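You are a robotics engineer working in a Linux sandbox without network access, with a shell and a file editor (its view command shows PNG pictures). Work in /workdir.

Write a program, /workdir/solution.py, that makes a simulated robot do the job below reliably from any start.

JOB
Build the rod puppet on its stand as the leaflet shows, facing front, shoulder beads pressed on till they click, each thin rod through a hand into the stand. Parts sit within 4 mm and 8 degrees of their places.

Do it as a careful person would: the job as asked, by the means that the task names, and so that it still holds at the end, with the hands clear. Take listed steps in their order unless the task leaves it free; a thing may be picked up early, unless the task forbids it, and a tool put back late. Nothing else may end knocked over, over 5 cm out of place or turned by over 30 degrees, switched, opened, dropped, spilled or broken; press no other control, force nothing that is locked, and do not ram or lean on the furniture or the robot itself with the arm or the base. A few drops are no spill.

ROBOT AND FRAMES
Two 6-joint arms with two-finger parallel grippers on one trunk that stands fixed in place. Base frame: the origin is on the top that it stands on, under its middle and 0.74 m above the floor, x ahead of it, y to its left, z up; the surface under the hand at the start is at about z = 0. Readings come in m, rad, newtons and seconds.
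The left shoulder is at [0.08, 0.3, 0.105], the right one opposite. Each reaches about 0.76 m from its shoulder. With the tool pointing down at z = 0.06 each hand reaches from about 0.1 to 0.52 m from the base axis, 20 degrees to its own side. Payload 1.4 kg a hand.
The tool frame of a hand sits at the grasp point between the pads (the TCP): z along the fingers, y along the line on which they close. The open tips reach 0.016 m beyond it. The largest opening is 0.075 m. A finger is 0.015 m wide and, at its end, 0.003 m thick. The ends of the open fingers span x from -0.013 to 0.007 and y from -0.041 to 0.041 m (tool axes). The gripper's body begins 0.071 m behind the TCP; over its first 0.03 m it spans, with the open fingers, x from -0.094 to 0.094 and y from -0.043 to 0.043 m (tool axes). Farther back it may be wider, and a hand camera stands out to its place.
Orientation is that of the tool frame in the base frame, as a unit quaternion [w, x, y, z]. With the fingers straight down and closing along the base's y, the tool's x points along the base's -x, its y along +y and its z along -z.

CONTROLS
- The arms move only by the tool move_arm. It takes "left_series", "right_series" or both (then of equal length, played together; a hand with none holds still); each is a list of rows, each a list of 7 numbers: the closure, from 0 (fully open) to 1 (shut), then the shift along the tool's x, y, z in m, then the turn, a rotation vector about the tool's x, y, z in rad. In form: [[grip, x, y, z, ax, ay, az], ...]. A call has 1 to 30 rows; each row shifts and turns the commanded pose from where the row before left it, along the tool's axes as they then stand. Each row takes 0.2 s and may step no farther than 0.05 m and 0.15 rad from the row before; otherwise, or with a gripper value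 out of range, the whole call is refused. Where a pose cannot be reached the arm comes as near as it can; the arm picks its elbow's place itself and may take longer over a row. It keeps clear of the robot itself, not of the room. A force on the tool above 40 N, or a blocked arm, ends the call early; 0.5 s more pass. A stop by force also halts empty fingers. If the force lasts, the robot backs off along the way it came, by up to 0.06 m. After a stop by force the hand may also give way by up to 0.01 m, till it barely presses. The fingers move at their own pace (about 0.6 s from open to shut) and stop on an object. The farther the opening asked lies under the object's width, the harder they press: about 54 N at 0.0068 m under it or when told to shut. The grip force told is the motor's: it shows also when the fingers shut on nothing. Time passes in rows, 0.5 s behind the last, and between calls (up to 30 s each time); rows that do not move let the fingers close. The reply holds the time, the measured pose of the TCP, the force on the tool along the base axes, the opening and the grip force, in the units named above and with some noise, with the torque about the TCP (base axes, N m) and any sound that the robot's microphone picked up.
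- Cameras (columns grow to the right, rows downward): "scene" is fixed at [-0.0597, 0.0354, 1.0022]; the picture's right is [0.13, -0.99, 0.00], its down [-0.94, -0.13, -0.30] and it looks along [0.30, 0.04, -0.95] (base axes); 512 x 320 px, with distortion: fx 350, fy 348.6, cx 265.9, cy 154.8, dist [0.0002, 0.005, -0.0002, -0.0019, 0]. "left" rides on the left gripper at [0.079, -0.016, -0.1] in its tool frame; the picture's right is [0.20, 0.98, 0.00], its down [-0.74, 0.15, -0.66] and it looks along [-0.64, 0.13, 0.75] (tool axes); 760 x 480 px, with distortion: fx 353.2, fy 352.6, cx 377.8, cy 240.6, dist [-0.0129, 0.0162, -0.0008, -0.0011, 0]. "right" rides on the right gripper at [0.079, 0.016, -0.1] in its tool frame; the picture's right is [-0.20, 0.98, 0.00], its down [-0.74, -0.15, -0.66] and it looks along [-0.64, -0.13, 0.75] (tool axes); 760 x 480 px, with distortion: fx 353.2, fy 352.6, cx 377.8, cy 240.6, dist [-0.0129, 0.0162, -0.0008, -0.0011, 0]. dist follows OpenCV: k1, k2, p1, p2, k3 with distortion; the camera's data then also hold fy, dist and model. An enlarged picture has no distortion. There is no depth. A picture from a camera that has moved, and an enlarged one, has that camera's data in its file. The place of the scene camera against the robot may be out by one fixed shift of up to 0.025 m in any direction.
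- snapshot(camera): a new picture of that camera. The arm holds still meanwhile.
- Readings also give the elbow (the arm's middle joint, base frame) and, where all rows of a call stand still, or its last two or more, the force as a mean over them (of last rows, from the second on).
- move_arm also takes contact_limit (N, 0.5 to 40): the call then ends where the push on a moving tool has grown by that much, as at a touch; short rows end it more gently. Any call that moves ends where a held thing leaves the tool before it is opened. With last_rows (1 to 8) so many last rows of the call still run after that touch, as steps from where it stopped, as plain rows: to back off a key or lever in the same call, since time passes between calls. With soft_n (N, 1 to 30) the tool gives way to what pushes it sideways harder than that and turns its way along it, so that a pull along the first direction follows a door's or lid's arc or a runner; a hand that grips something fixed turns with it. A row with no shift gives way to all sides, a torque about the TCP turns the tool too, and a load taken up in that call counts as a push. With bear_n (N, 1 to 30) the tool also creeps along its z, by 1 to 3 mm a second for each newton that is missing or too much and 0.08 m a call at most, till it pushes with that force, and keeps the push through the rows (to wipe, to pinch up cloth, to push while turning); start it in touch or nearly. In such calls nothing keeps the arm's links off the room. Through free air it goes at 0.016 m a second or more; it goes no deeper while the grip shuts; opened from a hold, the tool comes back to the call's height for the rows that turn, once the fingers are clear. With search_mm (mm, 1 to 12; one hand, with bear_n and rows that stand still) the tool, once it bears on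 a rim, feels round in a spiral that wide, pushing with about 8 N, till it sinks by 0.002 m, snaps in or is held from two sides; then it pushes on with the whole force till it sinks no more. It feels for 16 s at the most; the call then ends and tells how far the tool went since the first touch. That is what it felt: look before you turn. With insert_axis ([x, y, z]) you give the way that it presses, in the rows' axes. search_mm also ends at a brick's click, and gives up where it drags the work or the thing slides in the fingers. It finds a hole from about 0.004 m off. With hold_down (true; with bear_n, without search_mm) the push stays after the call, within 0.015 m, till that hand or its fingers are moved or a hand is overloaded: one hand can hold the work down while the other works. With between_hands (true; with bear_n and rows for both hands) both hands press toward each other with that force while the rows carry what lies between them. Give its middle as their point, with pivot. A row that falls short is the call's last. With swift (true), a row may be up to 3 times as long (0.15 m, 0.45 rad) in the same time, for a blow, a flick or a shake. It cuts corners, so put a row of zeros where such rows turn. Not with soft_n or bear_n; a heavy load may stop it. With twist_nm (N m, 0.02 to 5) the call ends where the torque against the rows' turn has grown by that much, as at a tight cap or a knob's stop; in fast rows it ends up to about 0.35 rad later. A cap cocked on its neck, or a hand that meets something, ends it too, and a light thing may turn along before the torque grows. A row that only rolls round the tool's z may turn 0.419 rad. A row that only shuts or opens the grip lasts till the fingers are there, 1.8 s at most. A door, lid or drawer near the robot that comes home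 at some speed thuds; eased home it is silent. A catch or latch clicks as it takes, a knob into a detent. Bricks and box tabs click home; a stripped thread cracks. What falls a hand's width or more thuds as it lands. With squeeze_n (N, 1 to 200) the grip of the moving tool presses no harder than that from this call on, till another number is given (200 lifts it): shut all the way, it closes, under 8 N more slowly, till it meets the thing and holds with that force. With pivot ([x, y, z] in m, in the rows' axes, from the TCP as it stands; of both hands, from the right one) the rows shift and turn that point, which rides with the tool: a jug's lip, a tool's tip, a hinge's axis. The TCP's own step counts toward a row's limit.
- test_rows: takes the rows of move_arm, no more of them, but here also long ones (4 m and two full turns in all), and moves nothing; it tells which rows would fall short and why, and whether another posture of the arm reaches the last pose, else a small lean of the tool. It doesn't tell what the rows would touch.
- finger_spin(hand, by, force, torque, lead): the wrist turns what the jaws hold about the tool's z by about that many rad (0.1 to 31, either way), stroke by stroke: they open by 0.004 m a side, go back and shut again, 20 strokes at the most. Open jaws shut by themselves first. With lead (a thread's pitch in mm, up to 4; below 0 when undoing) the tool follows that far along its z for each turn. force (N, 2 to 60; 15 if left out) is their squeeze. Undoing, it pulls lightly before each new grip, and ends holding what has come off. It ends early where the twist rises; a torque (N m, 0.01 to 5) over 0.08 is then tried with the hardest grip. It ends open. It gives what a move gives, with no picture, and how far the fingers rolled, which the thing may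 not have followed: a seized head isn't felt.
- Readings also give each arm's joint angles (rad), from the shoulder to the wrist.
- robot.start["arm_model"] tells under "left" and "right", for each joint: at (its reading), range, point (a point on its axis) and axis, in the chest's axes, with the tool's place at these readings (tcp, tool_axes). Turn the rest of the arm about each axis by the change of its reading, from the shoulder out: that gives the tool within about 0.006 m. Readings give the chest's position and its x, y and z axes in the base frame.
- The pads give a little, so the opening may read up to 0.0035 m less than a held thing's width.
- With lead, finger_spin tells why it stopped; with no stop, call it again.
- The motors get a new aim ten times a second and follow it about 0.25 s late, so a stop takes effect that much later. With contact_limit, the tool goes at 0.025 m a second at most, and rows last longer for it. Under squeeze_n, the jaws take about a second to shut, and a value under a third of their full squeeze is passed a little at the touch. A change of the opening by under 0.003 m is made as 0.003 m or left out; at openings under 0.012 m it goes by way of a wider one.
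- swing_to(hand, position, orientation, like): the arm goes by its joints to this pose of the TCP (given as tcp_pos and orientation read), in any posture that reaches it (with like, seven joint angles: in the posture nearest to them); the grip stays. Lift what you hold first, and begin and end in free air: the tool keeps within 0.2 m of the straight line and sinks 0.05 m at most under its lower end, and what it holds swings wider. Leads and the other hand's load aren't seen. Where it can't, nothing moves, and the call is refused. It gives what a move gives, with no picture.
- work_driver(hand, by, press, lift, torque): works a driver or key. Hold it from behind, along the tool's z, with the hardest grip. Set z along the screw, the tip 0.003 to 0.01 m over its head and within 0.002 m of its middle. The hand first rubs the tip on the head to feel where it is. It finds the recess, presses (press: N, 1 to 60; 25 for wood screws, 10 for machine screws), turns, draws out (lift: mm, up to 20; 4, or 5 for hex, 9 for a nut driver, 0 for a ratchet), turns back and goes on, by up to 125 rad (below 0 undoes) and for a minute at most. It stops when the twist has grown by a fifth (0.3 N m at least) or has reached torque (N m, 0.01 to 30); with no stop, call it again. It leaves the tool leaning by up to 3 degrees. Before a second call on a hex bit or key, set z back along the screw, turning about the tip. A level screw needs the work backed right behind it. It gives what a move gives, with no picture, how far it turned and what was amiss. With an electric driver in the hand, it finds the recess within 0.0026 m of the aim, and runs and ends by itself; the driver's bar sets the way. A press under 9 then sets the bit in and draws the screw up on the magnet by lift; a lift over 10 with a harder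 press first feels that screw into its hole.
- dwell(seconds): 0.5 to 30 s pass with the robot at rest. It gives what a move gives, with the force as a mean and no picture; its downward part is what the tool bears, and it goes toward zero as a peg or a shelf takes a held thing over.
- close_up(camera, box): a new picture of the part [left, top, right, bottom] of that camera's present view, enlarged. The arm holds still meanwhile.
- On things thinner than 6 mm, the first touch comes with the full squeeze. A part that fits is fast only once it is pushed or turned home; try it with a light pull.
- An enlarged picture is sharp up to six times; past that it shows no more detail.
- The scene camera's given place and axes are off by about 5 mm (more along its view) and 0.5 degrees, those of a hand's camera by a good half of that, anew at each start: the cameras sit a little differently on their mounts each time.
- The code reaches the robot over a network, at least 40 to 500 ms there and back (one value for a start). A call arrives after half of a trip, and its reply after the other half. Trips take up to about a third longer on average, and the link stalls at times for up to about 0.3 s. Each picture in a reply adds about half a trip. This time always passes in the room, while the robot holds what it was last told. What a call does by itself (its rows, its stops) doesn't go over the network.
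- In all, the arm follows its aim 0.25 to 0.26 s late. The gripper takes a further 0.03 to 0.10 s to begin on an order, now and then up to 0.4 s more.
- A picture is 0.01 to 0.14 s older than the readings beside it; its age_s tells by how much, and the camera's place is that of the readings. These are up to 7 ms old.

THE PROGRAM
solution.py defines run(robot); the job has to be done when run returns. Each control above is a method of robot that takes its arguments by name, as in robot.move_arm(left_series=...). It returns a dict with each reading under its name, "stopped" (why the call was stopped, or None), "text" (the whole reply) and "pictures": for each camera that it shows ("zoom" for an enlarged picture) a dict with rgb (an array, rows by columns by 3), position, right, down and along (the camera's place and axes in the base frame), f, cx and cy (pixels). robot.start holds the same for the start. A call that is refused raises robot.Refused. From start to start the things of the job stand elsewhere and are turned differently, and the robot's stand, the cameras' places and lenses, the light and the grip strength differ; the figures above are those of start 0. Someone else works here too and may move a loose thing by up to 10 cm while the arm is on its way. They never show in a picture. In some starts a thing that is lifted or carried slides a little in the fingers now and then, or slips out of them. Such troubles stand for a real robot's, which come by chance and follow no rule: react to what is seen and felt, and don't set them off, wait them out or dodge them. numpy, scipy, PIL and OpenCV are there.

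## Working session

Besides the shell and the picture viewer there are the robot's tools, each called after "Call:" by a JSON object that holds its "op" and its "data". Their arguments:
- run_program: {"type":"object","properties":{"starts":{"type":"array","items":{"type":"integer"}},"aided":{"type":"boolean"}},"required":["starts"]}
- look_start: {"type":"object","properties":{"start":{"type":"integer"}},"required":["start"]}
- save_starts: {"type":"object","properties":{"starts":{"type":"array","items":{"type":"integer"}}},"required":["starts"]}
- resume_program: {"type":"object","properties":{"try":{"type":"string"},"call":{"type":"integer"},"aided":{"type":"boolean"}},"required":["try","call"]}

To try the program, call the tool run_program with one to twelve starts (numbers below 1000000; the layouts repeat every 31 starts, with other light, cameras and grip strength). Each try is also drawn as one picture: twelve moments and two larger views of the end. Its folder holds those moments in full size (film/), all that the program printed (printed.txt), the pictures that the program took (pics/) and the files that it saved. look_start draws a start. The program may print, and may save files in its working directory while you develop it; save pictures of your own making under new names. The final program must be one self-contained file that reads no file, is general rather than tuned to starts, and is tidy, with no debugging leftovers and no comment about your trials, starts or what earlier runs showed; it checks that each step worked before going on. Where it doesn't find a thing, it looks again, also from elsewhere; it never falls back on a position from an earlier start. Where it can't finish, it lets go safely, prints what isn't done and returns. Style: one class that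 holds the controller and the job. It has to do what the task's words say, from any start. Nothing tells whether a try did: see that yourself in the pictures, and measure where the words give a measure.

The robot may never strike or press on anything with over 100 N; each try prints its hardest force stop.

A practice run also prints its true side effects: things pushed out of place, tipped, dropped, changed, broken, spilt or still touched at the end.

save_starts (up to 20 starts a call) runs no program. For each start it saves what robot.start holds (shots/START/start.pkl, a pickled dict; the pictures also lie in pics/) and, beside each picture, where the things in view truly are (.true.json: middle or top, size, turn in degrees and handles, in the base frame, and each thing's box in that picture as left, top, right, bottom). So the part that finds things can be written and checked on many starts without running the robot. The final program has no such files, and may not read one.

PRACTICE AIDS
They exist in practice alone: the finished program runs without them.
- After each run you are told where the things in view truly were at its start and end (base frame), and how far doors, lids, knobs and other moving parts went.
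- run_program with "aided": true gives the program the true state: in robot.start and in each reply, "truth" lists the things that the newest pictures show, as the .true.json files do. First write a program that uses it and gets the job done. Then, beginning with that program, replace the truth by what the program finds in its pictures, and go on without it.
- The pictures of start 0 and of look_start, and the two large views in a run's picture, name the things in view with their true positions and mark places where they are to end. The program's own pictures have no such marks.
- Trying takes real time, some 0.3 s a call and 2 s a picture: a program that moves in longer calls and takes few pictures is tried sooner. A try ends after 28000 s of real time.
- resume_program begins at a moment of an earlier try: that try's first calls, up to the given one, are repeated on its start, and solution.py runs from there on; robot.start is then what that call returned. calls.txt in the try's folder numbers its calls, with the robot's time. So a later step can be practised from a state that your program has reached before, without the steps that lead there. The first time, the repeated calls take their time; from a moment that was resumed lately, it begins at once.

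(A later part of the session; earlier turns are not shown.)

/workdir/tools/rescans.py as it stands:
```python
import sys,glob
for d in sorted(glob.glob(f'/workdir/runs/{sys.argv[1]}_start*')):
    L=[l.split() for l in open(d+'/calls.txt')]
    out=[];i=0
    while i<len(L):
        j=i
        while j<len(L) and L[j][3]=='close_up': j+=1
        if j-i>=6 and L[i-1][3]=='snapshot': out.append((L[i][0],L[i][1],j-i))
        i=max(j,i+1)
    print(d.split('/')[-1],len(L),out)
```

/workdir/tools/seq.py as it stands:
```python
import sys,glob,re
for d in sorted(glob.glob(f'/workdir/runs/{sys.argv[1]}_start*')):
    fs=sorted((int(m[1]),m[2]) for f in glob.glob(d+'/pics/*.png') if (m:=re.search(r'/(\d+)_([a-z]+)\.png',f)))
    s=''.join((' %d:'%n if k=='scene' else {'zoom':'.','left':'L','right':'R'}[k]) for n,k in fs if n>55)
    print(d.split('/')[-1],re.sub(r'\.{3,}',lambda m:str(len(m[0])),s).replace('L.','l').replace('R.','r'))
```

Call:
{"op": "run_program", "data": {"starts": [58,60,61,86,89,110,113,117,128,130,134,135]}}

```text
start 58: the program ran to its end; ended at 1345 s after 778 calls; force stops 0; side effects: none; picture: runs/032_start58/film.png
truly, at the start (base frame, m): thick main rod middle [0.401, -0.183, 0.101], turned -108.0 degrees; batik puppet skirt middle [0.123, 0.004, 0.039], turned 171.0 degrees; red sash ring middle [0.324, 0.185, 0.007], turned 43.0 degrees; green puppet torso middle [0.34, 0.466, 0.027], turned -1.0 degrees; blue collar middle [0.397, 0.218, 0.006], turned 12.0 degrees; white-faced puppet head middle [0.241, 0.134, 0.036], turned -114.0 degrees; gold puppet crown middle [0.413, 0.405, 0.021], turned 105.0 degrees; red-cuffed puppet arm middle [0.185, -0.141, 0.054], turned -76.0 degrees; thin hand rod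 middle [0.377, -0.257, 0.07], turned -108.0 degrees; blue-cuffed puppet arm middle [0.207, -0.23, 0.054], turned -77.0 degrees; thin hand rod middle [0.355, -0.324, 0.07], turned -108.0 degrees; rod holder middle [0.373, -0.253, 0.013], turned -108.0 degrees; red paint tin middle [0.604, -0.388, 0.025], turned -99.0 degrees; arm holder middle [0.205, -0.183, 0.042], turned -76.0 degrees; puppet leaflet middle [0.621, -0.026, 0.133], turned -99.0 degrees
truly, at the end (base frame, m): batik puppet skirt middle [0.346, 0.019, 0.065], turned -98.0 degrees; red sash ring middle [0.346, 0.019, 0.111], turned 82.0 degrees; green puppet torso middle [0.346, 0.019, 0.144], turned -102.0 degrees; blue collar middle [0.345, 0.019, 0.174], turned -28.0 degrees; white-faced puppet head middle [0.347, 0.02, 0.216], turned -99.0 degrees; gold puppet crown middle [0.345, 0.02, 0.261], turned 36.0 degrees; red-cuffed puppet arm middle [0.332, 0.058, 0.133], turned -100.0 degrees; thin hand rod middle [0.31, 0.065, 0.07], turned -70.0 degrees; blue-cuffed puppet arm middle [0.317, -0.012, 0.133], turned -99.0 degrees; thin hand rod middle [0.294, -0.012, 0.07], turned -60.0 degrees; red shoulder bead middle [0.352, 0.048, 0.171], turned 91.0 degrees; red shoulder bead middle [0.34, -0.009, 0.171], turned -98.0 degrees; arm holder middle [0.206, -0.183, 0.042], turned -77.0 degrees; rod holder middle [0.373, -0.253, 0.013], turned -108.0 degrees

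start 60: the program ran to its end; ended at 68 s after 38 calls; force stops 0; side effects: none; picture: runs/032_start60/film.png
truly, at the start (base frame, m): thick main rod middle [0.38, -0.423, 0.101], turned -89.0 degrees; batik puppet skirt middle [0.211, -0.192, 0.039], turned 63.0 degrees; red sash ring middle [0.278, 0.12, 0.007], turned -100.0 degrees; green puppet torso middle [0.305, -0.013, 0.027], turned -102.0 degrees; blue collar middle [0.549, 0.066, 0.006], turned 84.0 degrees; white-faced puppet head middle [0.371, 0.181, 0.036], turned 57.0 degrees; gold puppet crown middle [0.438, 0.117, 0.021], turned 142.0 degrees; red-cuffed puppet arm middle [0.195, -0.333, 0.054], turned -112.0 degrees; thin hand rod middle [0.381, -0.501, 0.07], turned -89.0 degrees; blue-cuffed puppet arm middle [0.159, -0.418, 0.054], turned -113.0 degrees; puppet leaflet middle [0.62, -0.231, 0.133], turned -98.0 degrees; rod holder middle [0.376, -0.498, 0.013], turned -89.0 degrees; arm holder middle [0.186, -0.379, 0.042], turned -112.0 degrees; folded yellow t-shirt middle [0.374, 0.649, 0.031], turned -98.0 degrees; folded yellow t-shirt middle [0.382, 0.649, 0.01], turned -101.0 degrees; red paint tin middle [0.604, -0.6, 0.025], turned -99.0 degrees
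truly, at the end (base frame, m): thick main rod middle [0.38, -0.423, 0.101], turned -89.0 degrees; batik puppet skirt middle [0.211, -0.192, 0.039], turned 63.0 degrees; red sash ring middle [0.278, 0.12, 0.007], turned -100.0 degrees; green puppet torso middle [0.305, -0.013, 0.027], turned -102.0 degrees; blue collar middle [0.549, 0.066, 0.006], turned 84.0 degrees; white-faced puppet head middle [0.371, 0.181, 0.036], turned 57.0 degrees; gold puppet crown middle [0.438, 0.117, 0.021], turned 142.0 degrees; red-cuffed puppet arm middle [0.195, -0.333, 0.054], turned -112.0 degrees; blue-cuffed puppet arm middle [0.159, -0.418, 0.054], turned -113.0 degrees; arm holder middle [0.186, -0.379, 0.042], turned -112.0 degrees; rod holder middle [0.376, -0.498, 0.013], turned -89.0 degrees; puppet leaflet middle [0.62, -0.231, 0.133], turned -98.0 degrees
Not finished: a hand's camera does not find its place on the table. Not fitted: main rod, skirt, sash, torso, red arm, blue arm, first bead, second bead, collar, head, crown, first thin rod, second thin rod

start 61: the program ran to its end; ended at 1393 s after 789 calls; force stops 0; side effects: none; picture: runs/032_start61/film.png
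truly, at the start (base frame, m): thick main rod middle [0.392, -0.166, 0.101], turned -99.0 degrees; batik puppet skirt middle [0.2, 0.135, 0.039], turned 168.0 degrees; red sash ring middle [0.245, 0.233, 0.007], turned 134.0 degrees; green puppet torso middle [0.489, 0.215, 0.027], turned -100.0 degrees; blue collar middle [0.477, 0.401, 0.006], turned 142.0 degrees; white-faced puppet head middle [0.353, 0.417, 0.036], turned -121.0 degrees; gold puppet crown middle [0.334, 0.334, 0.021], turned 35.0 degrees; red-cuffed puppet arm middle [0.217, -0.104, 0.054], turned -96.0 degrees; thin hand rod middle [0.379, -0.243, 0.07], turned -99.0 degrees; blue-cuffed puppet arm middle [0.207, -0.195, 0.054], turned -97.0 degrees; thin hand rod middle [0.368, -0.312, 0.07], turned -99.0 degrees; red shoulder bead middle [0.309, -0.403, 0.008], turned -136.0 degrees; red shoulder bead middle [0.274, -0.334, 0.008], turned -90.0 degrees; rod holder middle [0.375, -0.239, 0.013], turned -99.0 degrees; red paint tin middle [0.604, -0.388, 0.025], turned -99.0 degrees; arm holder middle [0.221, -0.151, 0.042], turned -96.0 degrees
truly, at the end (base frame, m): batik puppet skirt middle [0.346, 0.019, 0.065], turned -132.0 degrees; red sash ring middle [0.345, 0.019, 0.111], turned 163.0 degrees; green puppet torso middle [0.345, 0.019, 0.144], turned -96.0 degrees; blue collar middle [0.345, 0.019, 0.174], turned 76.0 degrees; white-faced puppet head middle [0.346, 0.018, 0.216], turned -97.0 degrees; gold puppet crown middle [0.344, 0.019, 0.261], turned -73.0 degrees; red-cuffed puppet arm middle [0.328, 0.058, 0.133], turned -101.0 degrees; thin hand rod middle [0.306, 0.066, 0.07], turned -110.0 degrees; blue-cuffed puppet arm middle [0.319, -0.013, 0.133], turned -99.0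 degrees; thin hand rod middle [0.296, -0.013, 0.07], turned -59.0 degrees; red shoulder bead middle [0.348, 0.047, 0.171], turned -53.0 degrees; red shoulder bead middle [0.342, -0.01, 0.171], turned -67.0 degrees; rod holder middle [0.375, -0.239, 0.013], turned -99.0 degrees; arm holder middle [0.223, -0.151, 0.042], turned -96.0 degrees

start 86: the program ran to its end; ended at 1784 s after 872 calls; force stops 0; side effects: none; picture: runs/032_start86/film.png
truly, at the start (base frame, m): thick main rod middle [0.386, -0.099, 0.101], turned -112.0 degrees; batik puppet skirt middle [0.205, 0.483, 0.039], turned 119.0 degrees; red sash ring middle [0.281, 0.267, 0.007], turned -32.0 degrees; green puppet torso middle [0.599, 0.387, 0.027], turned 113.0 degrees; blue collar middle [0.171, 0.311, 0.006], turned 76.0 degrees; white-faced puppet head middle [0.491, 0.281, 0.036], turned 106.0 degrees; gold puppet crown middle [0.31, 0.479, 0.021], turned -171.0 degrees; red-cuffed puppet arm middle [0.178, -0.081, 0.054], turned -123.0 degrees; thin hand rod middle [0.358, -0.171, 0.07], turned -112.0 degrees; blue-cuffed puppet arm middle [0.127, -0.158, 0.054], turned -124.0 degrees; thin hand rod middle [0.332, -0.236, 0.07], turned -112.0 degrees; red shoulder bead middle [0.401, -0.291, 0.008], turned -138.0 degrees; red shoulder bead middle [0.357, -0.339, 0.008], turned -129.0 degrees; rod holder middle [0.354, -0.167, 0.013], turned -112.0 degrees; white paint tin middle [0.568, -0.379, 0.025], turned -59.0 degrees; red paint tin middle [0.604, -0.318, 0.025], turned -99.0 degrees
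truly, at the end (base frame, m): batik puppet skirt middle [0.345, 0.089, 0.065], turned 108.0 degrees; red sash ring middle [0.346, 0.089, 0.111], turned 5.0 degrees; green puppet torso middle [0.346, 0.089, 0.144], turned -101.0 degrees; blue collar middle [0.346, 0.089, 0.174], turned 91.0 degrees; white-faced puppet head middle [0.349, 0.088, 0.216], turned -100.0 degrees; gold puppet crown middle [0.346, 0.089, 0.261], turned 81.0 degrees; red-cuffed puppet arm middle [0.332, 0.129, 0.133], turned -104.0 degrees; thin hand rod middle [0.309, 0.137, 0.07], turned -79.0 degrees; blue-cuffed puppet arm middle [0.318, 0.057, 0.133], turned -98.0 degrees; red shoulder bead middle [0.352, 0.118, 0.171], turned -84.0 degrees; red shoulder bead middle [0.341, 0.061, 0.171], turned -75.0 degrees; arm holder middle [0.159, -0.124, 0.042], turned -124.0 degrees; rod holder middle [0.354, -0.167, 0.013], turned -112.0 degrees; white paint tin middle [0.568, -0.379, 0.025], turned -59.0 degrees

start 89: the program ran to its end; ended at 1471 s after 802 calls; force stops 0; side effects: none; picture: runs/032_start89/film.png
truly, at the start (base frame, m): thick main rod middle [0.401, -0.183, 0.101], turned -108.0 degrees; batik puppet skirt middle [0.123, 0.004, 0.039], turned 171.0 degrees; red sash ring middle [0.324, 0.185, 0.007], turned 43.0 degrees; green puppet torso middle [0.34, 0.466, 0.027], turned -1.0 degrees; blue collar middle [0.397, 0.218, 0.006], turned 12.0 degrees; white-faced puppet head middle [0.241, 0.134, 0.036], turned -114.0 degrees; gold puppet crown middle [0.413, 0.405, 0.021], turned 105.0 degrees; red-cuffed puppet arm middle [0.185, -0.141, 0.054], turned -76.0 degrees; thin hand rod middle [0.377, -0.257, 0.07], turned -108.0 degrees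; blue-cuffed puppet arm middle [0.207, -0.23, 0.054], turned -77.0 degrees; thin hand rod middle [0.355, -0.324, 0.07], turned -108.0 degrees; rod holder middle [0.373, -0.253, 0.013], turned -108.0 degrees; red paint tin middle [0.604, -0.388, 0.025], turned -99.0 degrees; arm holder middle [0.205, -0.183, 0.042], turned -76.0 degrees; puppet leaflet middle [0.621, -0.026, 0.133], turned -99.0 degrees
truly, at the end (base frame, m): batik puppet skirt middle [0.346, 0.019, 0.065], turned -99.0 degrees; red sash ring middle [0.346, 0.019, 0.111], turned 83.0 degrees; green puppet torso middle [0.346, 0.019, 0.144], turned -99.0 degrees; blue collar middle [0.346, 0.019, 0.174], turned -28.0 degrees; white-faced puppet head middle [0.348, 0.019, 0.216], turned -100.0 degrees; gold puppet crown middle [0.345, 0.02, 0.261], turned 35.0 degrees; red-cuffed puppet arm middle [0.33, 0.058, 0.133], turned -101.0 degrees; blue-cuffed puppet arm middle [0.319, -0.013, 0.133], turned -99.0 degrees; arm holder middle [0.2, -0.183, 0.042], turned -84.0 degrees; rod holder middle [0.373, -0.253, 0.013], turned -108.0 degrees

start 110: the program ran to its end; ended at 1583 s after 839 calls; force stops 0; side effects: none; picture: runs/032_start110/film.png
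truly, at the start (base frame, m): thick main rod middle [0.425, -0.138, 0.101], turned -110.0 degrees; batik puppet skirt middle [0.246, 0.054, 0.039], turned 170.0 degrees; red sash ring middle [0.24, 0.239, 0.007], turned 115.0 degrees; green puppet torso middle [0.321, 0.503, 0.027], turned 95.0 degrees; blue collar middle [0.203, 0.154, 0.006], turned 63.0 degrees; white-faced puppet head middle [0.387, 0.409, 0.036], turned 16.0 degrees; gold puppet crown middle [0.527, 0.411, 0.021], turned 29.0 degrees; red-cuffed puppet arm middle [0.279, -0.141, 0.054], turned -124.0 degrees; thin hand rod middle [0.399, -0.211, 0.07], turned -110.0 degrees; blue-cuffed puppet arm middle [0.227, -0.217, 0.054], turned -124.0 degrees; thin hand rod middle [0.375, -0.277, 0.07], turned -110.0 degrees; rod holder middle [0.395, -0.207, 0.013], turned -110.0 degrees; arm holder middle [0.261, -0.184, 0.042], turned -124.0 degrees; white paint tin middle [0.604, -0.414, 0.025], turned -59.0 degrees; red paint tin middle [0.639, -0.353, 0.025], turned -99.0 degrees; puppet leaflet middle [0.656, 0.009, 0.133], turned -99.0 degrees
truly, at the end (base frame, m): batik puppet skirt middle [0.381, 0.053, 0.065], turned -132.0 degrees; red sash ring middle [0.381, 0.054, 0.111], turned 153.0 degrees; green puppet torso middle [0.381, 0.054, 0.144], turned -100.0 degrees; blue collar middle [0.381, 0.054, 0.174], turned -9.0 degrees; white-faced puppet head middle [0.382, 0.054, 0.216], turned -101.0 degrees; gold puppet crown middle [0.38, 0.054, 0.261], turned -32.0 degrees; red-cuffed puppet arm middle [0.366, 0.094, 0.133], turned -103.0 degrees; thin hand rod middle [0.344, 0.101, 0.07], turned -79.0 degrees; blue-cuffed puppet arm middle [0.353, 0.022, 0.133], turned -100.0 degrees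; thin hand rod middle [0.33, 0.023, 0.07], turned -70.0 degrees; red shoulder bead middle [0.385, 0.082, 0.171], turned 19.0 degrees; red shoulder bead middle [0.376, 0.025, 0.171], turned 14.0 degrees; arm holder middle [0.262, -0.185, 0.042], turned -124.0 degrees; rod holder middle [0.395, -0.207, 0.013], turned -110.0 degrees

start 113: the program ran to its end; ended at 1486 s after 836 calls; force stops 0; side effects: none; picture: runs/032_start113/film.png
truly, at the start (base frame, m): thick main rod middle [0.316, -0.18, 0.101], turned -87.0 degrees; batik puppet skirt middle [0.182, -0.01, 0.039], turned 113.0 degrees; red sash ring middle [0.458, 0.295, 0.007], turned -23.0 degrees; green puppet torso middle [0.356, 0.347, 0.027], turned -105.0 degrees; white-faced puppet head middle [0.222, 0.172, 0.036], turned 67.0 degrees; gold puppet crown middle [0.504, 0.438, 0.021], turned -103.0 degrees; red-cuffed puppet arm middle [0.203, -0.159, 0.054], turned -135.0 degrees; thin hand rod middle [0.32, -0.257, 0.07], turned -87.0 degrees; blue-cuffed puppet arm middle [0.137, -0.224, 0.054], turned -136.0 degrees; thin hand rod middle [0.324, -0.327, 0.07], turned -87.0 degrees; rod holder middle [0.315, -0.255, 0.013], turned -87.0 degrees; red paint tin middle [0.568, -0.353, 0.025], turned -99.0 degrees; white paint tin middle [0.533, -0.414, 0.025], turned -59.0 degrees; arm holder middle [0.177, -0.198, 0.042], turned -135.0 degrees; puppet leaflet middle [0.573, -0.013, 0.133], turned -103.0 degrees
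truly, at the end (base frame, m): batik puppet skirt middle [0.311, 0.054, 0.065], turned -174.0 degrees; red sash ring middle [0.311, 0.054, 0.111], turned -56.0 degrees; green puppet torso middle [0.31, 0.053, 0.144], turned -99.0 degrees; blue collar middle [0.31, 0.053, 0.174], turned -29.0 degrees; white-faced puppet head middle [0.312, 0.053, 0.216], turned -100.0 degrees; gold puppet crown middle [0.309, 0.053, 0.261], turned -174.0 degrees; red-cuffed puppet arm middle [0.295, 0.093, 0.133], turned -104.0 degrees; thin hand rod middle [0.273, 0.101, 0.07], turned -110.0 degrees; blue-cuffed puppet arm middle [0.283, 0.021, 0.133], turned -99.0 degrees; thin hand rod middle [0.26, 0.021, 0.07], turned -51.0 degrees; rod holder middle [0.315, -0.255, 0.013], turned -87.0 degrees; arm holder middle [0.179, -0.199, 0.042], turned -135.0 degrees; white paint tin middle [0.533, -0.414, 0.025], turned -59.0 degrees

start 117: the program ran to its end; ended at 3067 s after 1214 calls; force stops 0; side effects: none; picture: runs/032_start117/film.png
truly, at the start (base frame, m): thick main rod middle [0.386, -0.099, 0.101], turned -112.0 degrees; batik puppet skirt middle [0.205, 0.483, 0.039], turned 119.0 degrees; red sash ring middle [0.281, 0.267, 0.007], turned -32.0 degrees; green puppet torso middle [0.599, 0.387, 0.027], turned 113.0 degrees; blue collar middle [0.171, 0.311, 0.006], turned 76.0 degrees; white-faced puppet head middle [0.491, 0.281, 0.036], turned 106.0 degrees; gold puppet crown middle [0.31, 0.479, 0.021], turned -171.0 degrees; red-cuffed puppet arm middle [0.178, -0.081, 0.054], turned -123.0 degrees; thin hand rod middle [0.358, -0.171, 0.07], turned -112.0 degrees; blue-cuffed puppet arm middle [0.127, -0.158, 0.054], turned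 -124.0 degrees; thin hand rod middle [0.332, -0.236, 0.07], turned -112.0 degrees; red shoulder bead middle [0.401, -0.291, 0.008], turned -138.0 degrees; red shoulder bead middle [0.357, -0.339, 0.008], turned -129.0 degrees; rod holder middle [0.354, -0.167, 0.013], turned -112.0 degrees; white paint tin middle [0.568, -0.379, 0.025], turned -59.0 degrees; red paint tin middle [0.604, -0.318, 0.025], turned -99.0 degrees
truly, at the end (base frame, m): batik puppet skirt middle [0.346, 0.089, 0.065], turned 60.0 degrees; red sash ring middle [0.346, 0.089, 0.111], turned -4.0 degrees; green puppet torso middle [0.345, 0.089, 0.144], turned -103.0 degrees; blue collar middle [0.345, 0.089, 0.174], turned 83.0 degrees; white-faced puppet head middle [0.348, 0.087, 0.216], turned -102.0 degrees; gold puppet crown middle [0.345, 0.088, 0.261], turned 78.0 degrees; red-cuffed puppet arm middle [0.332, 0.128, 0.133], turned -102.0 degrees; thin hand rod middle [0.309, 0.136, 0.07], turned -80.0 degrees; blue-cuffed puppet arm middle [0.316, 0.057, 0.133], turned -98.0 degrees; thin hand rod middle [0.294, 0.058, 0.07], turned -80.0 degrees; red shoulder bead middle [0.352, 0.117, 0.171], turned -91.0 degrees; red shoulder bead middle [0.339, 0.061, 0.171], turned -73.0 degrees; arm holder middle [0.16, -0.125, 0.042], turned -124.0 degrees; rod holder middle [0.354, -0.167, 0.013], turned -112.0 degrees; white paint tin middle [0.568, -0.379, 0.025], turned -59.0 degrees

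start 128: the program ran to its end; ended at 1542 s after 813 calls; force stops 0; side effects: none; picture: runs/032_start128/film.png
truly, at the start (base frame, m): thick main rod middle [0.381, -0.271, 0.101], turned -90.0 degrees; batik puppet skirt middle [0.239, 0.214, 0.039], turned 86.0 degrees; red sash ring middle [0.122, 0.047, 0.007], turned 10.0 degrees; green puppet torso middle [0.257, 0.388, 0.027], turned -61.0 degrees; blue collar middle [0.172, -0.04, 0.006], turned -71.0 degrees; white-faced puppet head middle [0.226, 0.03, 0.036], turned -48.0 degrees; gold puppet crown middle [0.493, 0.196, 0.021], turned -71.0 degrees; thin hand rod middle [0.382, -0.349, 0.07], turned -90.0 degrees; blue-cuffed puppet arm middle [0.229, -0.366, 0.054], turned -86.0 degrees; thin hand rod middle [0.383, -0.419, 0.07], turned -90.0 degrees; red shoulder bead middle [0.039, -0.428, 0.008], turned -110.0 degrees; red shoulder bead middle [0.206, -0.482, 0.008], turned 39.0 degrees; rod holder middle [0.377, -0.346, 0.013], turned -90.0 degrees; arm holder middle [0.235, -0.32, 0.042], turned -86.0 degrees; red paint tin middle [0.604, -0.459, 0.025], turned -99.0 degrees; puppet leaflet middle [0.621, -0.097, 0.133], turned -99.0 degrees
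truly, at the end (base frame, m): batik puppet skirt middle [0.346, -0.052, 0.065], turned 84.0 degrees; red sash ring middle [0.346, -0.052, 0.111], turned -60.0 degrees; green puppet torso middle [0.346, -0.051, 0.144], turned -99.0 degrees; blue collar middle [0.346, -0.051, 0.174], turned -61.0 degrees; white-faced puppet head middle [0.349, -0.051, 0.216], turned -100.0 degrees; gold puppet crown middle [0.346, -0.051, 0.261], turned -110.0 degrees; red-cuffed puppet arm middle [0.331, -0.012, 0.133], turned -101.0 degrees; thin hand rod middle [0.309, -0.005, 0.07], turned -79.0 degrees; blue-cuffed puppet arm middle [0.319, -0.084, 0.133], turned -97.0 degrees; thin hand rod middle [0.296, -0.085, 0.07], turned -29.0 degrees; red shoulder bead middle [0.341, -0.08, 0.171], turned -81.0 degrees; arm holder middle [0.236, -0.32, 0.042], turned -86.0 degrees; rod holder middle [0.377, -0.346, 0.013], turned -90.0 degrees

start 130: the program ran to its end; ended at 1359 s after 787 calls; force stops 0; side effects: none; picture: runs/032_start130/film.png
truly, at the start (base frame, m): thick main rod middle [0.442, -0.16, 0.101], turned -103.0 degrees; batik puppet skirt middle [0.493, 0.208, 0.039], turned 153.0 degrees; red sash ring middle [0.229, 0.12, 0.007], turned 173.0 degrees; green puppet torso middle [0.551, 0.404, 0.027], turned -101.0 degrees; blue collar middle [0.404, 0.412, 0.006], turned 107.0 degrees; white-faced puppet head middle [0.459, 0.304, 0.036], turned -13.0 degrees; gold puppet crown middle [0.321, 0.276, 0.021], turned 8.0 degrees; red-cuffed puppet arm middle [0.146, -0.097, 0.054], turned -62.0 degrees; thin hand rod middle [0.425, -0.236, 0.07], turned -103.0 degrees; blue-cuffed puppet arm middle [0.188, -0.179, 0.054],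 turned -63.0 degrees; thin hand rod middle [0.409, -0.297, 0.07], turned -104.0 degrees; red shoulder bead middle [0.292, -0.38, 0.008], turned 69.0 degrees; rod holder middle [0.42, -0.232, 0.013], turned -103.0 degrees; white paint tin middle [0.604, -0.414, 0.025], turned -59.0 degrees; red paint tin middle [0.639, -0.353, 0.025], turned -99.0 degrees; arm holder middle [0.175, -0.134, 0.042], turned -62.0 degrees
truly, at the end (base frame, m): batik puppet skirt middle [0.381, 0.055, 0.065], turned 124.0 degrees; red sash ring middle [0.381, 0.055, 0.111], turned 123.0 degrees; green puppet torso middle [0.38, 0.055, 0.144], turned -101.0 degrees; blue collar middle [0.38, 0.055, 0.174], turned 47.0 degrees; white-faced puppet head middle [0.382, 0.055, 0.216], turned -99.0 degrees; gold puppet crown middle [0.379, 0.055, 0.261], turned -82.0 degrees; red-cuffed puppet arm middle [0.366, 0.094, 0.133], turned -101.0 degrees; thin hand rod middle [0.344, 0.101, 0.07], turned -88.0 degrees; blue-cuffed puppet arm middle [0.353, 0.023, 0.132], turned -99.0 degrees; thin hand rod middle [0.33, 0.023, 0.07], turned -70.0 degrees; red shoulder bead middle [0.386, 0.084, 0.171], turned 99.0 degrees; red shoulder bead middle [0.375, 0.027, 0.171], turned -73.0 degrees; arm holder middle [0.176, -0.134, 0.042], turned -63.0 degrees; rod holder middle [0.421, -0.232, 0.013], turned -103.0 degrees

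start 134: the program ran to its end; ended at 1301 s after 752 calls; force stops 0; side effects: none; picture: runs/032_start134/film.png
truly, at the start (base frame, m): thick main rod middle [0.383, -0.278, 0.101], turned -100.0 degrees; batik puppet skirt middle [0.3, 0.109, 0.039], turned -116.0 degrees; red sash ring middle [0.202, 0.209, 0.007], turned -11.0 degrees; green puppet torso middle [0.581, 0.351, 0.027], turned 94.0 degrees; blue collar middle [0.443, 0.175, 0.006], turned 165.0 degrees; white-faced puppet head middle [0.192, -0.033, 0.036], turned -131.0 degrees; gold puppet crown middle [0.461, 0.328, 0.021], turned -31.0 degrees; red-cuffed puppet arm middle [0.25, -0.25, 0.054], turned -91.0 degrees; thin hand rod middle [0.37, -0.354, 0.07], turned -100.0 degrees; blue-cuffed puppet arm middle [0.249, -0.342, 0.054], turned -91.0 degrees; thin hand rod middle [0.358, -0.423, 0.07], turned -100.0 degrees; rod holder middle [0.365, -0.351, 0.013], turned -100.0 degrees; arm holder middle [0.259, -0.296, 0.042], turned -91.0 degrees; red paint tin middle [0.604, -0.459, 0.025], turned -99.0 degrees; puppet leaflet middle [0.621, -0.097, 0.133], turned -99.0 degrees; white paint tin middle [0.568, -0.52, 0.025], turned -59.0 degrees
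truly, at the end (base frame, m): batik puppet skirt middle [0.346, -0.053, 0.065], turned -125.0 degrees; red sash ring middle [0.346, -0.053, 0.111], turned -41.0 degrees; green puppet torso middle [0.346, -0.052, 0.144], turned -100.0 degrees; blue collar middle [0.345, -0.053, 0.174], turned 147.0 degrees; white-faced puppet head middle [0.348, -0.054, 0.216], turned -100.0 degrees; gold puppet crown middle [0.345, -0.053, 0.261], turned -80.0 degrees; red-cuffed puppet arm middle [0.331, -0.014, 0.133], turned -101.0 degrees; thin hand rod middle [0.308, -0.006, 0.07], turned -81.0 degrees; blue-cuffed puppet arm middle [0.318, -0.085, 0.132], turned -98.0 degrees; thin hand rod middle [0.295, -0.085, 0.07], turned -29.0 degrees; arm holder middle [0.26, -0.296, 0.042], turned -91.0 degrees; rod holder middle [0.366, -0.351, 0.013], turned -100.0 degrees

start 135: the program ran to its end; ended at 1599 s after 959 calls; force stops 0; side effects: none; picture: runs/032_start135/film.png
truly, at the start (base frame, m): thick main rod middle [0.377, -0.11, 0.101], turned -100.0 degrees; batik puppet skirt middle [0.177, 0.141, 0.039], turned 168.0 degrees; red sash ring middle [0.252, 0.388, 0.007], turned -16.0 degrees; green puppet torso middle [0.543, 0.432, 0.027], turned -168.0 degrees; blue collar middle [0.44, 0.505, 0.006], turned -54.0 degrees; white-faced puppet head middle [0.376, 0.35, 0.036], turned -40.0 degrees; gold puppet crown middle [0.268, 0.545, 0.021], turned 3.0 degrees; red-cuffed puppet arm middle [0.179, -0.094, 0.054], turned -87.0 degrees; thin hand rod middle [0.363, -0.187, 0.07], turned -101.0 degrees; blue-cuffed puppet arm middle [0.183, -0.186, 0.054], turned -88.0 degrees; thin hand rod middle [0.35, -0.256, 0.07], turned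 -101.0 degrees; rod holder middle [0.358, -0.183, 0.013], turned -100.0 degrees; white paint tin middle [0.568, -0.379, 0.025], turned -59.0 degrees; red paint tin middle [0.604, -0.318, 0.025], turned -99.0 degrees; arm holder middle [0.19, -0.139, 0.042], turned -87.0 degrees; puppet leaflet middle [0.621, 0.044, 0.133], turned -99.0 degrees
truly, at the end (base frame, m): batik puppet skirt middle [0.346, 0.09, 0.065], turned -153.0 degrees; red sash ring middle [0.346, 0.09, 0.111], turned -17.0 degrees; green puppet torso middle [0.345, 0.09, 0.144], turned -100.0 degrees; blue collar middle [0.345, 0.09, 0.174], turned -124.0 degrees; white-faced puppet head middle [0.347, 0.089, 0.216], turned -100.0 degrees; gold puppet crown middle [0.345, 0.089, 0.261], turned -118.0 degrees; red-cuffed puppet arm middle [0.331, 0.129, 0.133], turned -103.0 degrees; thin hand rod middle [0.309, 0.137, 0.07], turned -70.0 degrees; blue-cuffed puppet arm middle [0.318, 0.057, 0.133], turned -97.0 degrees; thin hand rod middle [0.295, 0.057, 0.07], turned -80.0 degrees; red shoulder bead middle [0.34, 0.061, 0.171], turned -98.0 degrees; arm holder middle [0.192, -0.139, 0.042], turned -87.0 degrees; rod holder middle [0.358, -0.183, 0.013], turned -100.0 degrees; white paint tin middle [0.568, -0.379, 0.025], turned -59.0 degrees
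```

```bash
cd /workdir && ls runs/032_start60 runs/032_start60/pics && cat runs/032_start60/calls.txt | cut -c1-150 && grep -n "does not find its place" -B60 -A20 solution.py
```

```text
runs/032_start60:
calls.txt
film
film.png
pics
printed.txt
solution.py

runs/032_start60/pics:
000_left.json
000_left.png
000_right.json
000_right.png
000_scene.json
000_scene.png
009_scene.json
009_scene.png
010_zoom.json
010_zoom.png
011_zoom.json
011_zoom.png
012_zoom.json
012_zoom.png
015_left.json
015_left.png
017_left.json
017_left.png
020_left.json
020_left.png
022_left.json
022_left.png
025_left.json
025_left.png
027_left.json
027_left.png
030_left.json
030_left.png
032_right.json
032_right.png
035_right.json
035_right.png
038_right.json
038_right.png
040_right.json
040_right.png
043_right.json
043_right.png
045_right.json
045_right.png
048_right.json
048_right.png
1 2.8 s move_arm
2 3.7 s swing_to
3 6.5 s move_arm
4 9.4 s move_arm
5 10.2 s swing_to
6 13.1 s move_arm
7 13.2 s snapshot
8 13.4 s close_up
9 13.6 s close_up
10 13.7 s close_up
11 18.5 s move_arm
12 18.6 s snapshot
13 22.3 s move_arm
14 22.4 s snapshot
15 28.1 s move_arm
16 28.2 s snapshot
17 31.0 s move_arm
18 31.1 s snapshot
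19 33.6 s move_arm
20 33.8 s snapshot
21 36.1 s move_arm
22 36.3 s snapshot
23 40.6 s move_arm
24 40.8 s snapshot
25 45.6 s move_arm
26 45.7 s snapshot
27 49.5 s move_arm
28 49.6 s snapshot
29 55.4 s move_arm
30 55.5 s snapshot
31 58.2 s move_arm
32 58.4 s snapshot
33 60.9 s move_arm
34 61.0 s snapshot
35 63.4 s move_arm
36 63.5 s snapshot
37 67.9 s move_arm
38 68.0 s snapshot
1606-        tiles, counts = np.unique((pixels - pixels.min(0)) // tile, axis=0, return_counts=True)
1607-        return [self.enlarge(self.scene, pixels.min(0) + (index + 0.5) * tile, zoom)
1608-                for index in tiles[counts * 4 > 0.06 * tile.prod()]]
1609-
1610-    def level_scene(self):
1611-        """Corrects the scene camera's tilt and height, so that the hands' views agree best with its map."""
1612-        given = self.scene.pose
1613-        sightings = [(s, s.pose, on_level(s, s.pixels), project(self.scene, s.places))
1614-                     for arm in self.arms for s in arm.sightings]
1615-
1616-        def errors(change):
1617-            tilt = rotation([change[0] / 1000, change[1] / 1000, 0])
1618-            self.scene.pose, gaps = pose(tilt @ given[:3, :3], given[:3, 3] + change[2] * UP), [change / 10]
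1619-            for sighting, first, places, pixels in sightings:
1620-                sighting.places = on_level(self.scene, pixels)
1621-                sighting.pose = shift((sighting.places - places).mean(0)) @ first
1622-                gaps.append(np.arcsinh(solve_view(sighting, sighting.pose, 30).ravel() / 0.4))
1623-            return np.concatenate(gaps + [calibrate(arm) for arm in self.arms if arm.sightings])
1624-
1625-        change = np.zeros(3)
1626-        for _ in range(2):
1627-            gaps = errors(change)
1628-            change -= np.linalg.lstsq(np.array([errors(change + step) - gaps for step in 2 * np.eye(3)]).T / 2, gaps)[0]
1629-        errors(change)
1630-
1631-    def survey(self):
1632-        """Raises both arms, maps the table and calibrates the arms against that map. Gives the views."""
1633-        for arm in self.arms:
1634-            self.sweep(arm, [arm.joints - [0, 0.6, 0, 0, 0, 0]])
1635-            self.regain(arm, arm.joints)
1636-            self.sweep(arm, arm.lookouts[:1])
1637-        tiles, views = self.scan_table(), []
1638-        self.balance["scene"] = table_colour(tiles)
1639-        for tile in tiles:
1640-            tile.balance = self.balance["scene"]
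1641-            extend_map(self.chart, tile, 0.3)
1642-        for arm in self.arms:
1643-            seen = []
1644-            for lookout in np.roll(arm.lookouts, -1, 0):
1645-                self.sweep(arm, [lookout])
1646-                seen.append(self.snapshot(arm))
1647-            self.balance[arm.side] = table_colour(seen)
1648-            mount = find_fingertips(seen, arm.given_mount, arm.opening)
1649-            if mount is not None:
1650-                arm.given_mount, arm.mount_spread = mount, 0.1
1651-            views += [(arm, view) for view in seen]
1652-        self.level_scene()
1653-        self.chart[:] = 0
1654-        for tile in tiles:
1655-            tile.pose = self.scene.pose
1656-            extend_map(self.chart, tile, 0.3)
1657-        views.sort(key=lambda entry: -len(entry[1].pixels) * entry[1].located)
1658-        for arm, view in 2 * views:
1659-            view.balance = self.balance[arm.side]
1660-            if view.located:
1661-                arm.sightings = [s for s in arm.sightings if s is not view.sighting]
1662-            self.locate(arm, view)
1663-            if view.located:
1664-                extend_map(self.chart, view, 0.6)
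1665-        if min(len(arm.sightings) for arm in self.arms) < 3:
1666:            raise Setback("a hand's camera does not find its place on the table")
1667-        return [self.add_robot(view) for view in tiles + [view for _, view in views]]
1668-
1669-    def outlook(self, camera, postures, point, reach):
1670-        """What an enlarged picture of a point's surroundings would be like, with the arms in these postures."""
1671-        robot = [part for arm, joints in zip(self.arms, postures) for part in arm_things(arm, joints, arm.opening)]
1672-        view = Record(**{**vars(self.scene), "robot": robot})
1673-        for arm, joints in zip(self.arms, postures):
1674-            if arm.side == camera:
1675-                vars(view).update(vars(arm.lens), camera=camera, error=1.2, pose=tool_at(arm, joints) @ arm.mount)
1676-        zoom = np.clip(view.size[1] / (2 * reach) * length(point - view.pose[:3, 3]) / view.f, 1.5, 6)
1677-        half = np.array(view.size) / zoom / 2
1678-        pixel = np.clip(project(view, point), half, view.size - half)
1679-        return Record(**{**vars(view), "f": view.f * zoom, "centre": (view.centre - pixel + half) * zoom,
1680-                         "order": (view, pixel, zoom)})
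1681-
1682-    def view_from(self, camera, point, reach):
1683-        return self.enlarge(*self.outlook(camera, [arm.joints for arm in self.arms], point, reach).order)
1684-
1685-    def observe(self, spots, reach, wanted, scouts, also=()):
1686-        """Enlarged views that show some spots (thing, point, radius) well enough. The scouts may move to get them.
```

```bash
cd /workdir && export OPENBLAS_NUM_THREADS=1; python tools/rescans.py 032; python tools/seq.py 032; for d in runs/032_*; do echo $d $(wc -c < $d/printed.txt); done; ls src tools; wc -l src/*
```

```text
032_start110 839 [('8', '14.5', 11)]
032_start113 836 [('8', '13.7', 14)]
032_start117 1214 [('8', '14.9', 10), ('573', '1118.6', 11), ('611', '1226.3', 11), ('658', '1359.7', 11), ('728', '1900.6', 11), ('760', '2025.6', 11), ('801', '2137.2', 11), ('839', '2249.6', 11), ('878', '2358.2', 11)]
032_start128 813 [('8', '14.5', 11)]
032_start130 787 [('8', '13.4', 11)]
032_start134 752 [('8', '13.4', 8)]
032_start135 959 [('8', '12.9', 14)]
032_start58 778 [('8', '13.1', 12)]
032_start60 38 []
032_start61 789 [('8', '13.7', 9)]
032_start86 872 [('8', '15.2', 13)]
032_start89 802 [('8', '13.9', 13), ('391', '742.9', 13)]
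032_start110 Rll 73:rR11 132:lL11 208:lL8 256:lL8lL3 330:lL12 385:rR10 428: 429:rrrr 458:lL8 505:rR13 562:lL8 605:lL11 664:lL10 711:lL21 814:rR24
032_start113 RRl 71:rR11 126:lL11 199:lL8 251:lL8 300:lL9 345:ll 372:lL11 420:rrrr 450:lL10 506:rR12ll. 582:lL8 622:llll 650:lL8 695:lL10 739:rR16 810:rR23
032_start117 ll 71:lL11 129:lL15 216:lL8 271:llll 303:rR8 352:lL12 405:lL9 453:rR8 500:rR11 547:lL9 595:ll 615: 616:11LRlll 654: 655:11LRlll 694:l 702: 703:11LRllRlLLLRRRLLRL 777: 778:11LRlll 810: 811:11LRlll 852: 853:11LRlll 890: 891:11LRlll 929: 930:11LRl 950:llll 979:lL10 1030:lL10 1073:lL13 1140:rR16lL3lL17
032_start128 Rlll 77:rR11 135:lL12 219:rR9 269:lL8 315:rR11 363:rR12 416:rR13 477:rrrr 508:rR12rR3 580:rR9 621:rR10 674:lL10 717:rR15 794:rR22
032_start130 Rl 68:rR11 129:lL10 202:lL8 251:lL10 313:lL11 369:rR10 414:rR12 479:rR11lL3 551:lL8 594:lL10 644:lL12 699:rR14 769:rR23
032_start134  60:rR12 124:rR15 211:rR8 259:llll 294:rR9 341:rR10 385:rR9 424:rR9 470:rR13 526:rR8 572:rR9 618:lL10 663:rR17 738:rR22
032_start135 RRll 77:rR11 138:lL13 222:lL8 273:llll 305:rR9 358:lL11 416:rR42 567:rrrr 599:lL8 645:rR11lL3 719:lL8 762:lL10 815:lL13 869:lL14 939:rR24
032_start58 Rl 68:rR11 125:lL10 199:lL8 251:lL11 308:rR10 351:rR10 397: 398: 399:rrrr 433:lL8 478:rR13 537:lL11 588:lL9 636:lL12 686:rR13 753:rR23
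032_start60 
032_start61  61:rR14 143:lL11 214:lL8 263:lL9 313:lL9 354:rR10 402:rR10 453:rR15lL3 536:lL8 574:lL9 622:lL10 661:rR13 732:rR14rR13
032_start86 RRll 76:lL11 137:lL8 205:lL8 258:llll 291:rR8 340:lL10 388:lL11 441:rR10 500:rR10 545:lL12 604:llll 633:lL8 674:lL10lL3 742:lL13 814:rR21lL15
032_start89 Rl 70:rR11 131:lL10 204:lL8 255:lL8 302:rr. 325:lL9 372:rR10 421: 422: 423:r 431: 432:13LRrrrr 479:lL8 524:rR11 572:lL8 614:lL9 664:lL10 708:rR15 782:rR22
runs/032_start110 0
runs/032_start113 0
runs/032_start117 0
runs/032_start128 0
runs/032_start130 0
runs/032_start134 0
runs/032_start135 0
runs/032_start58 0
runs/032_start60 207
runs/032_start61 0
runs/032_start86 0
runs/032_start89 0
src:
a_geometry.py
b_parts.py
c_fitting.py
d_table.py
e_finding.py
f_arm.py
g_planning.py
h_choosing.py
k_job.py

tools:
__pycache__
build.sh
cases.py
col.py
cover.py
dev.py
ds.py
dv.py
e3.py
e4.py
ed.py
errm.py
fits.py
ga.py
h0.py
judge.py
lastz.py
lastz2.py
lg.sh
lib.py
loc.py
mbead.py
mlying.py
mock.py
mont.py
ovm.py
pfit.py
pfit2.py
pm.py
prep.py
pv.py
ref.py
replay.py
rescans.py
seq.py
shades.py
st.sh
stt.py
tfind.py
tjam.py
tjam2.py
tlying.py
tplan.py
tplan2.py
tplan3.py
tr.py
undef.py
zf.py
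   282 src/a_geometry.py
   137 src/b_parts.py
   208 src/c_fitting.py
   122 src/d_table.py
   129 src/e_finding.py
   135 src/f_arm.py
   156 src/g_planning.py
   157 src/h_choosing.py
  1164 src/k_job.py
  2490 total
```

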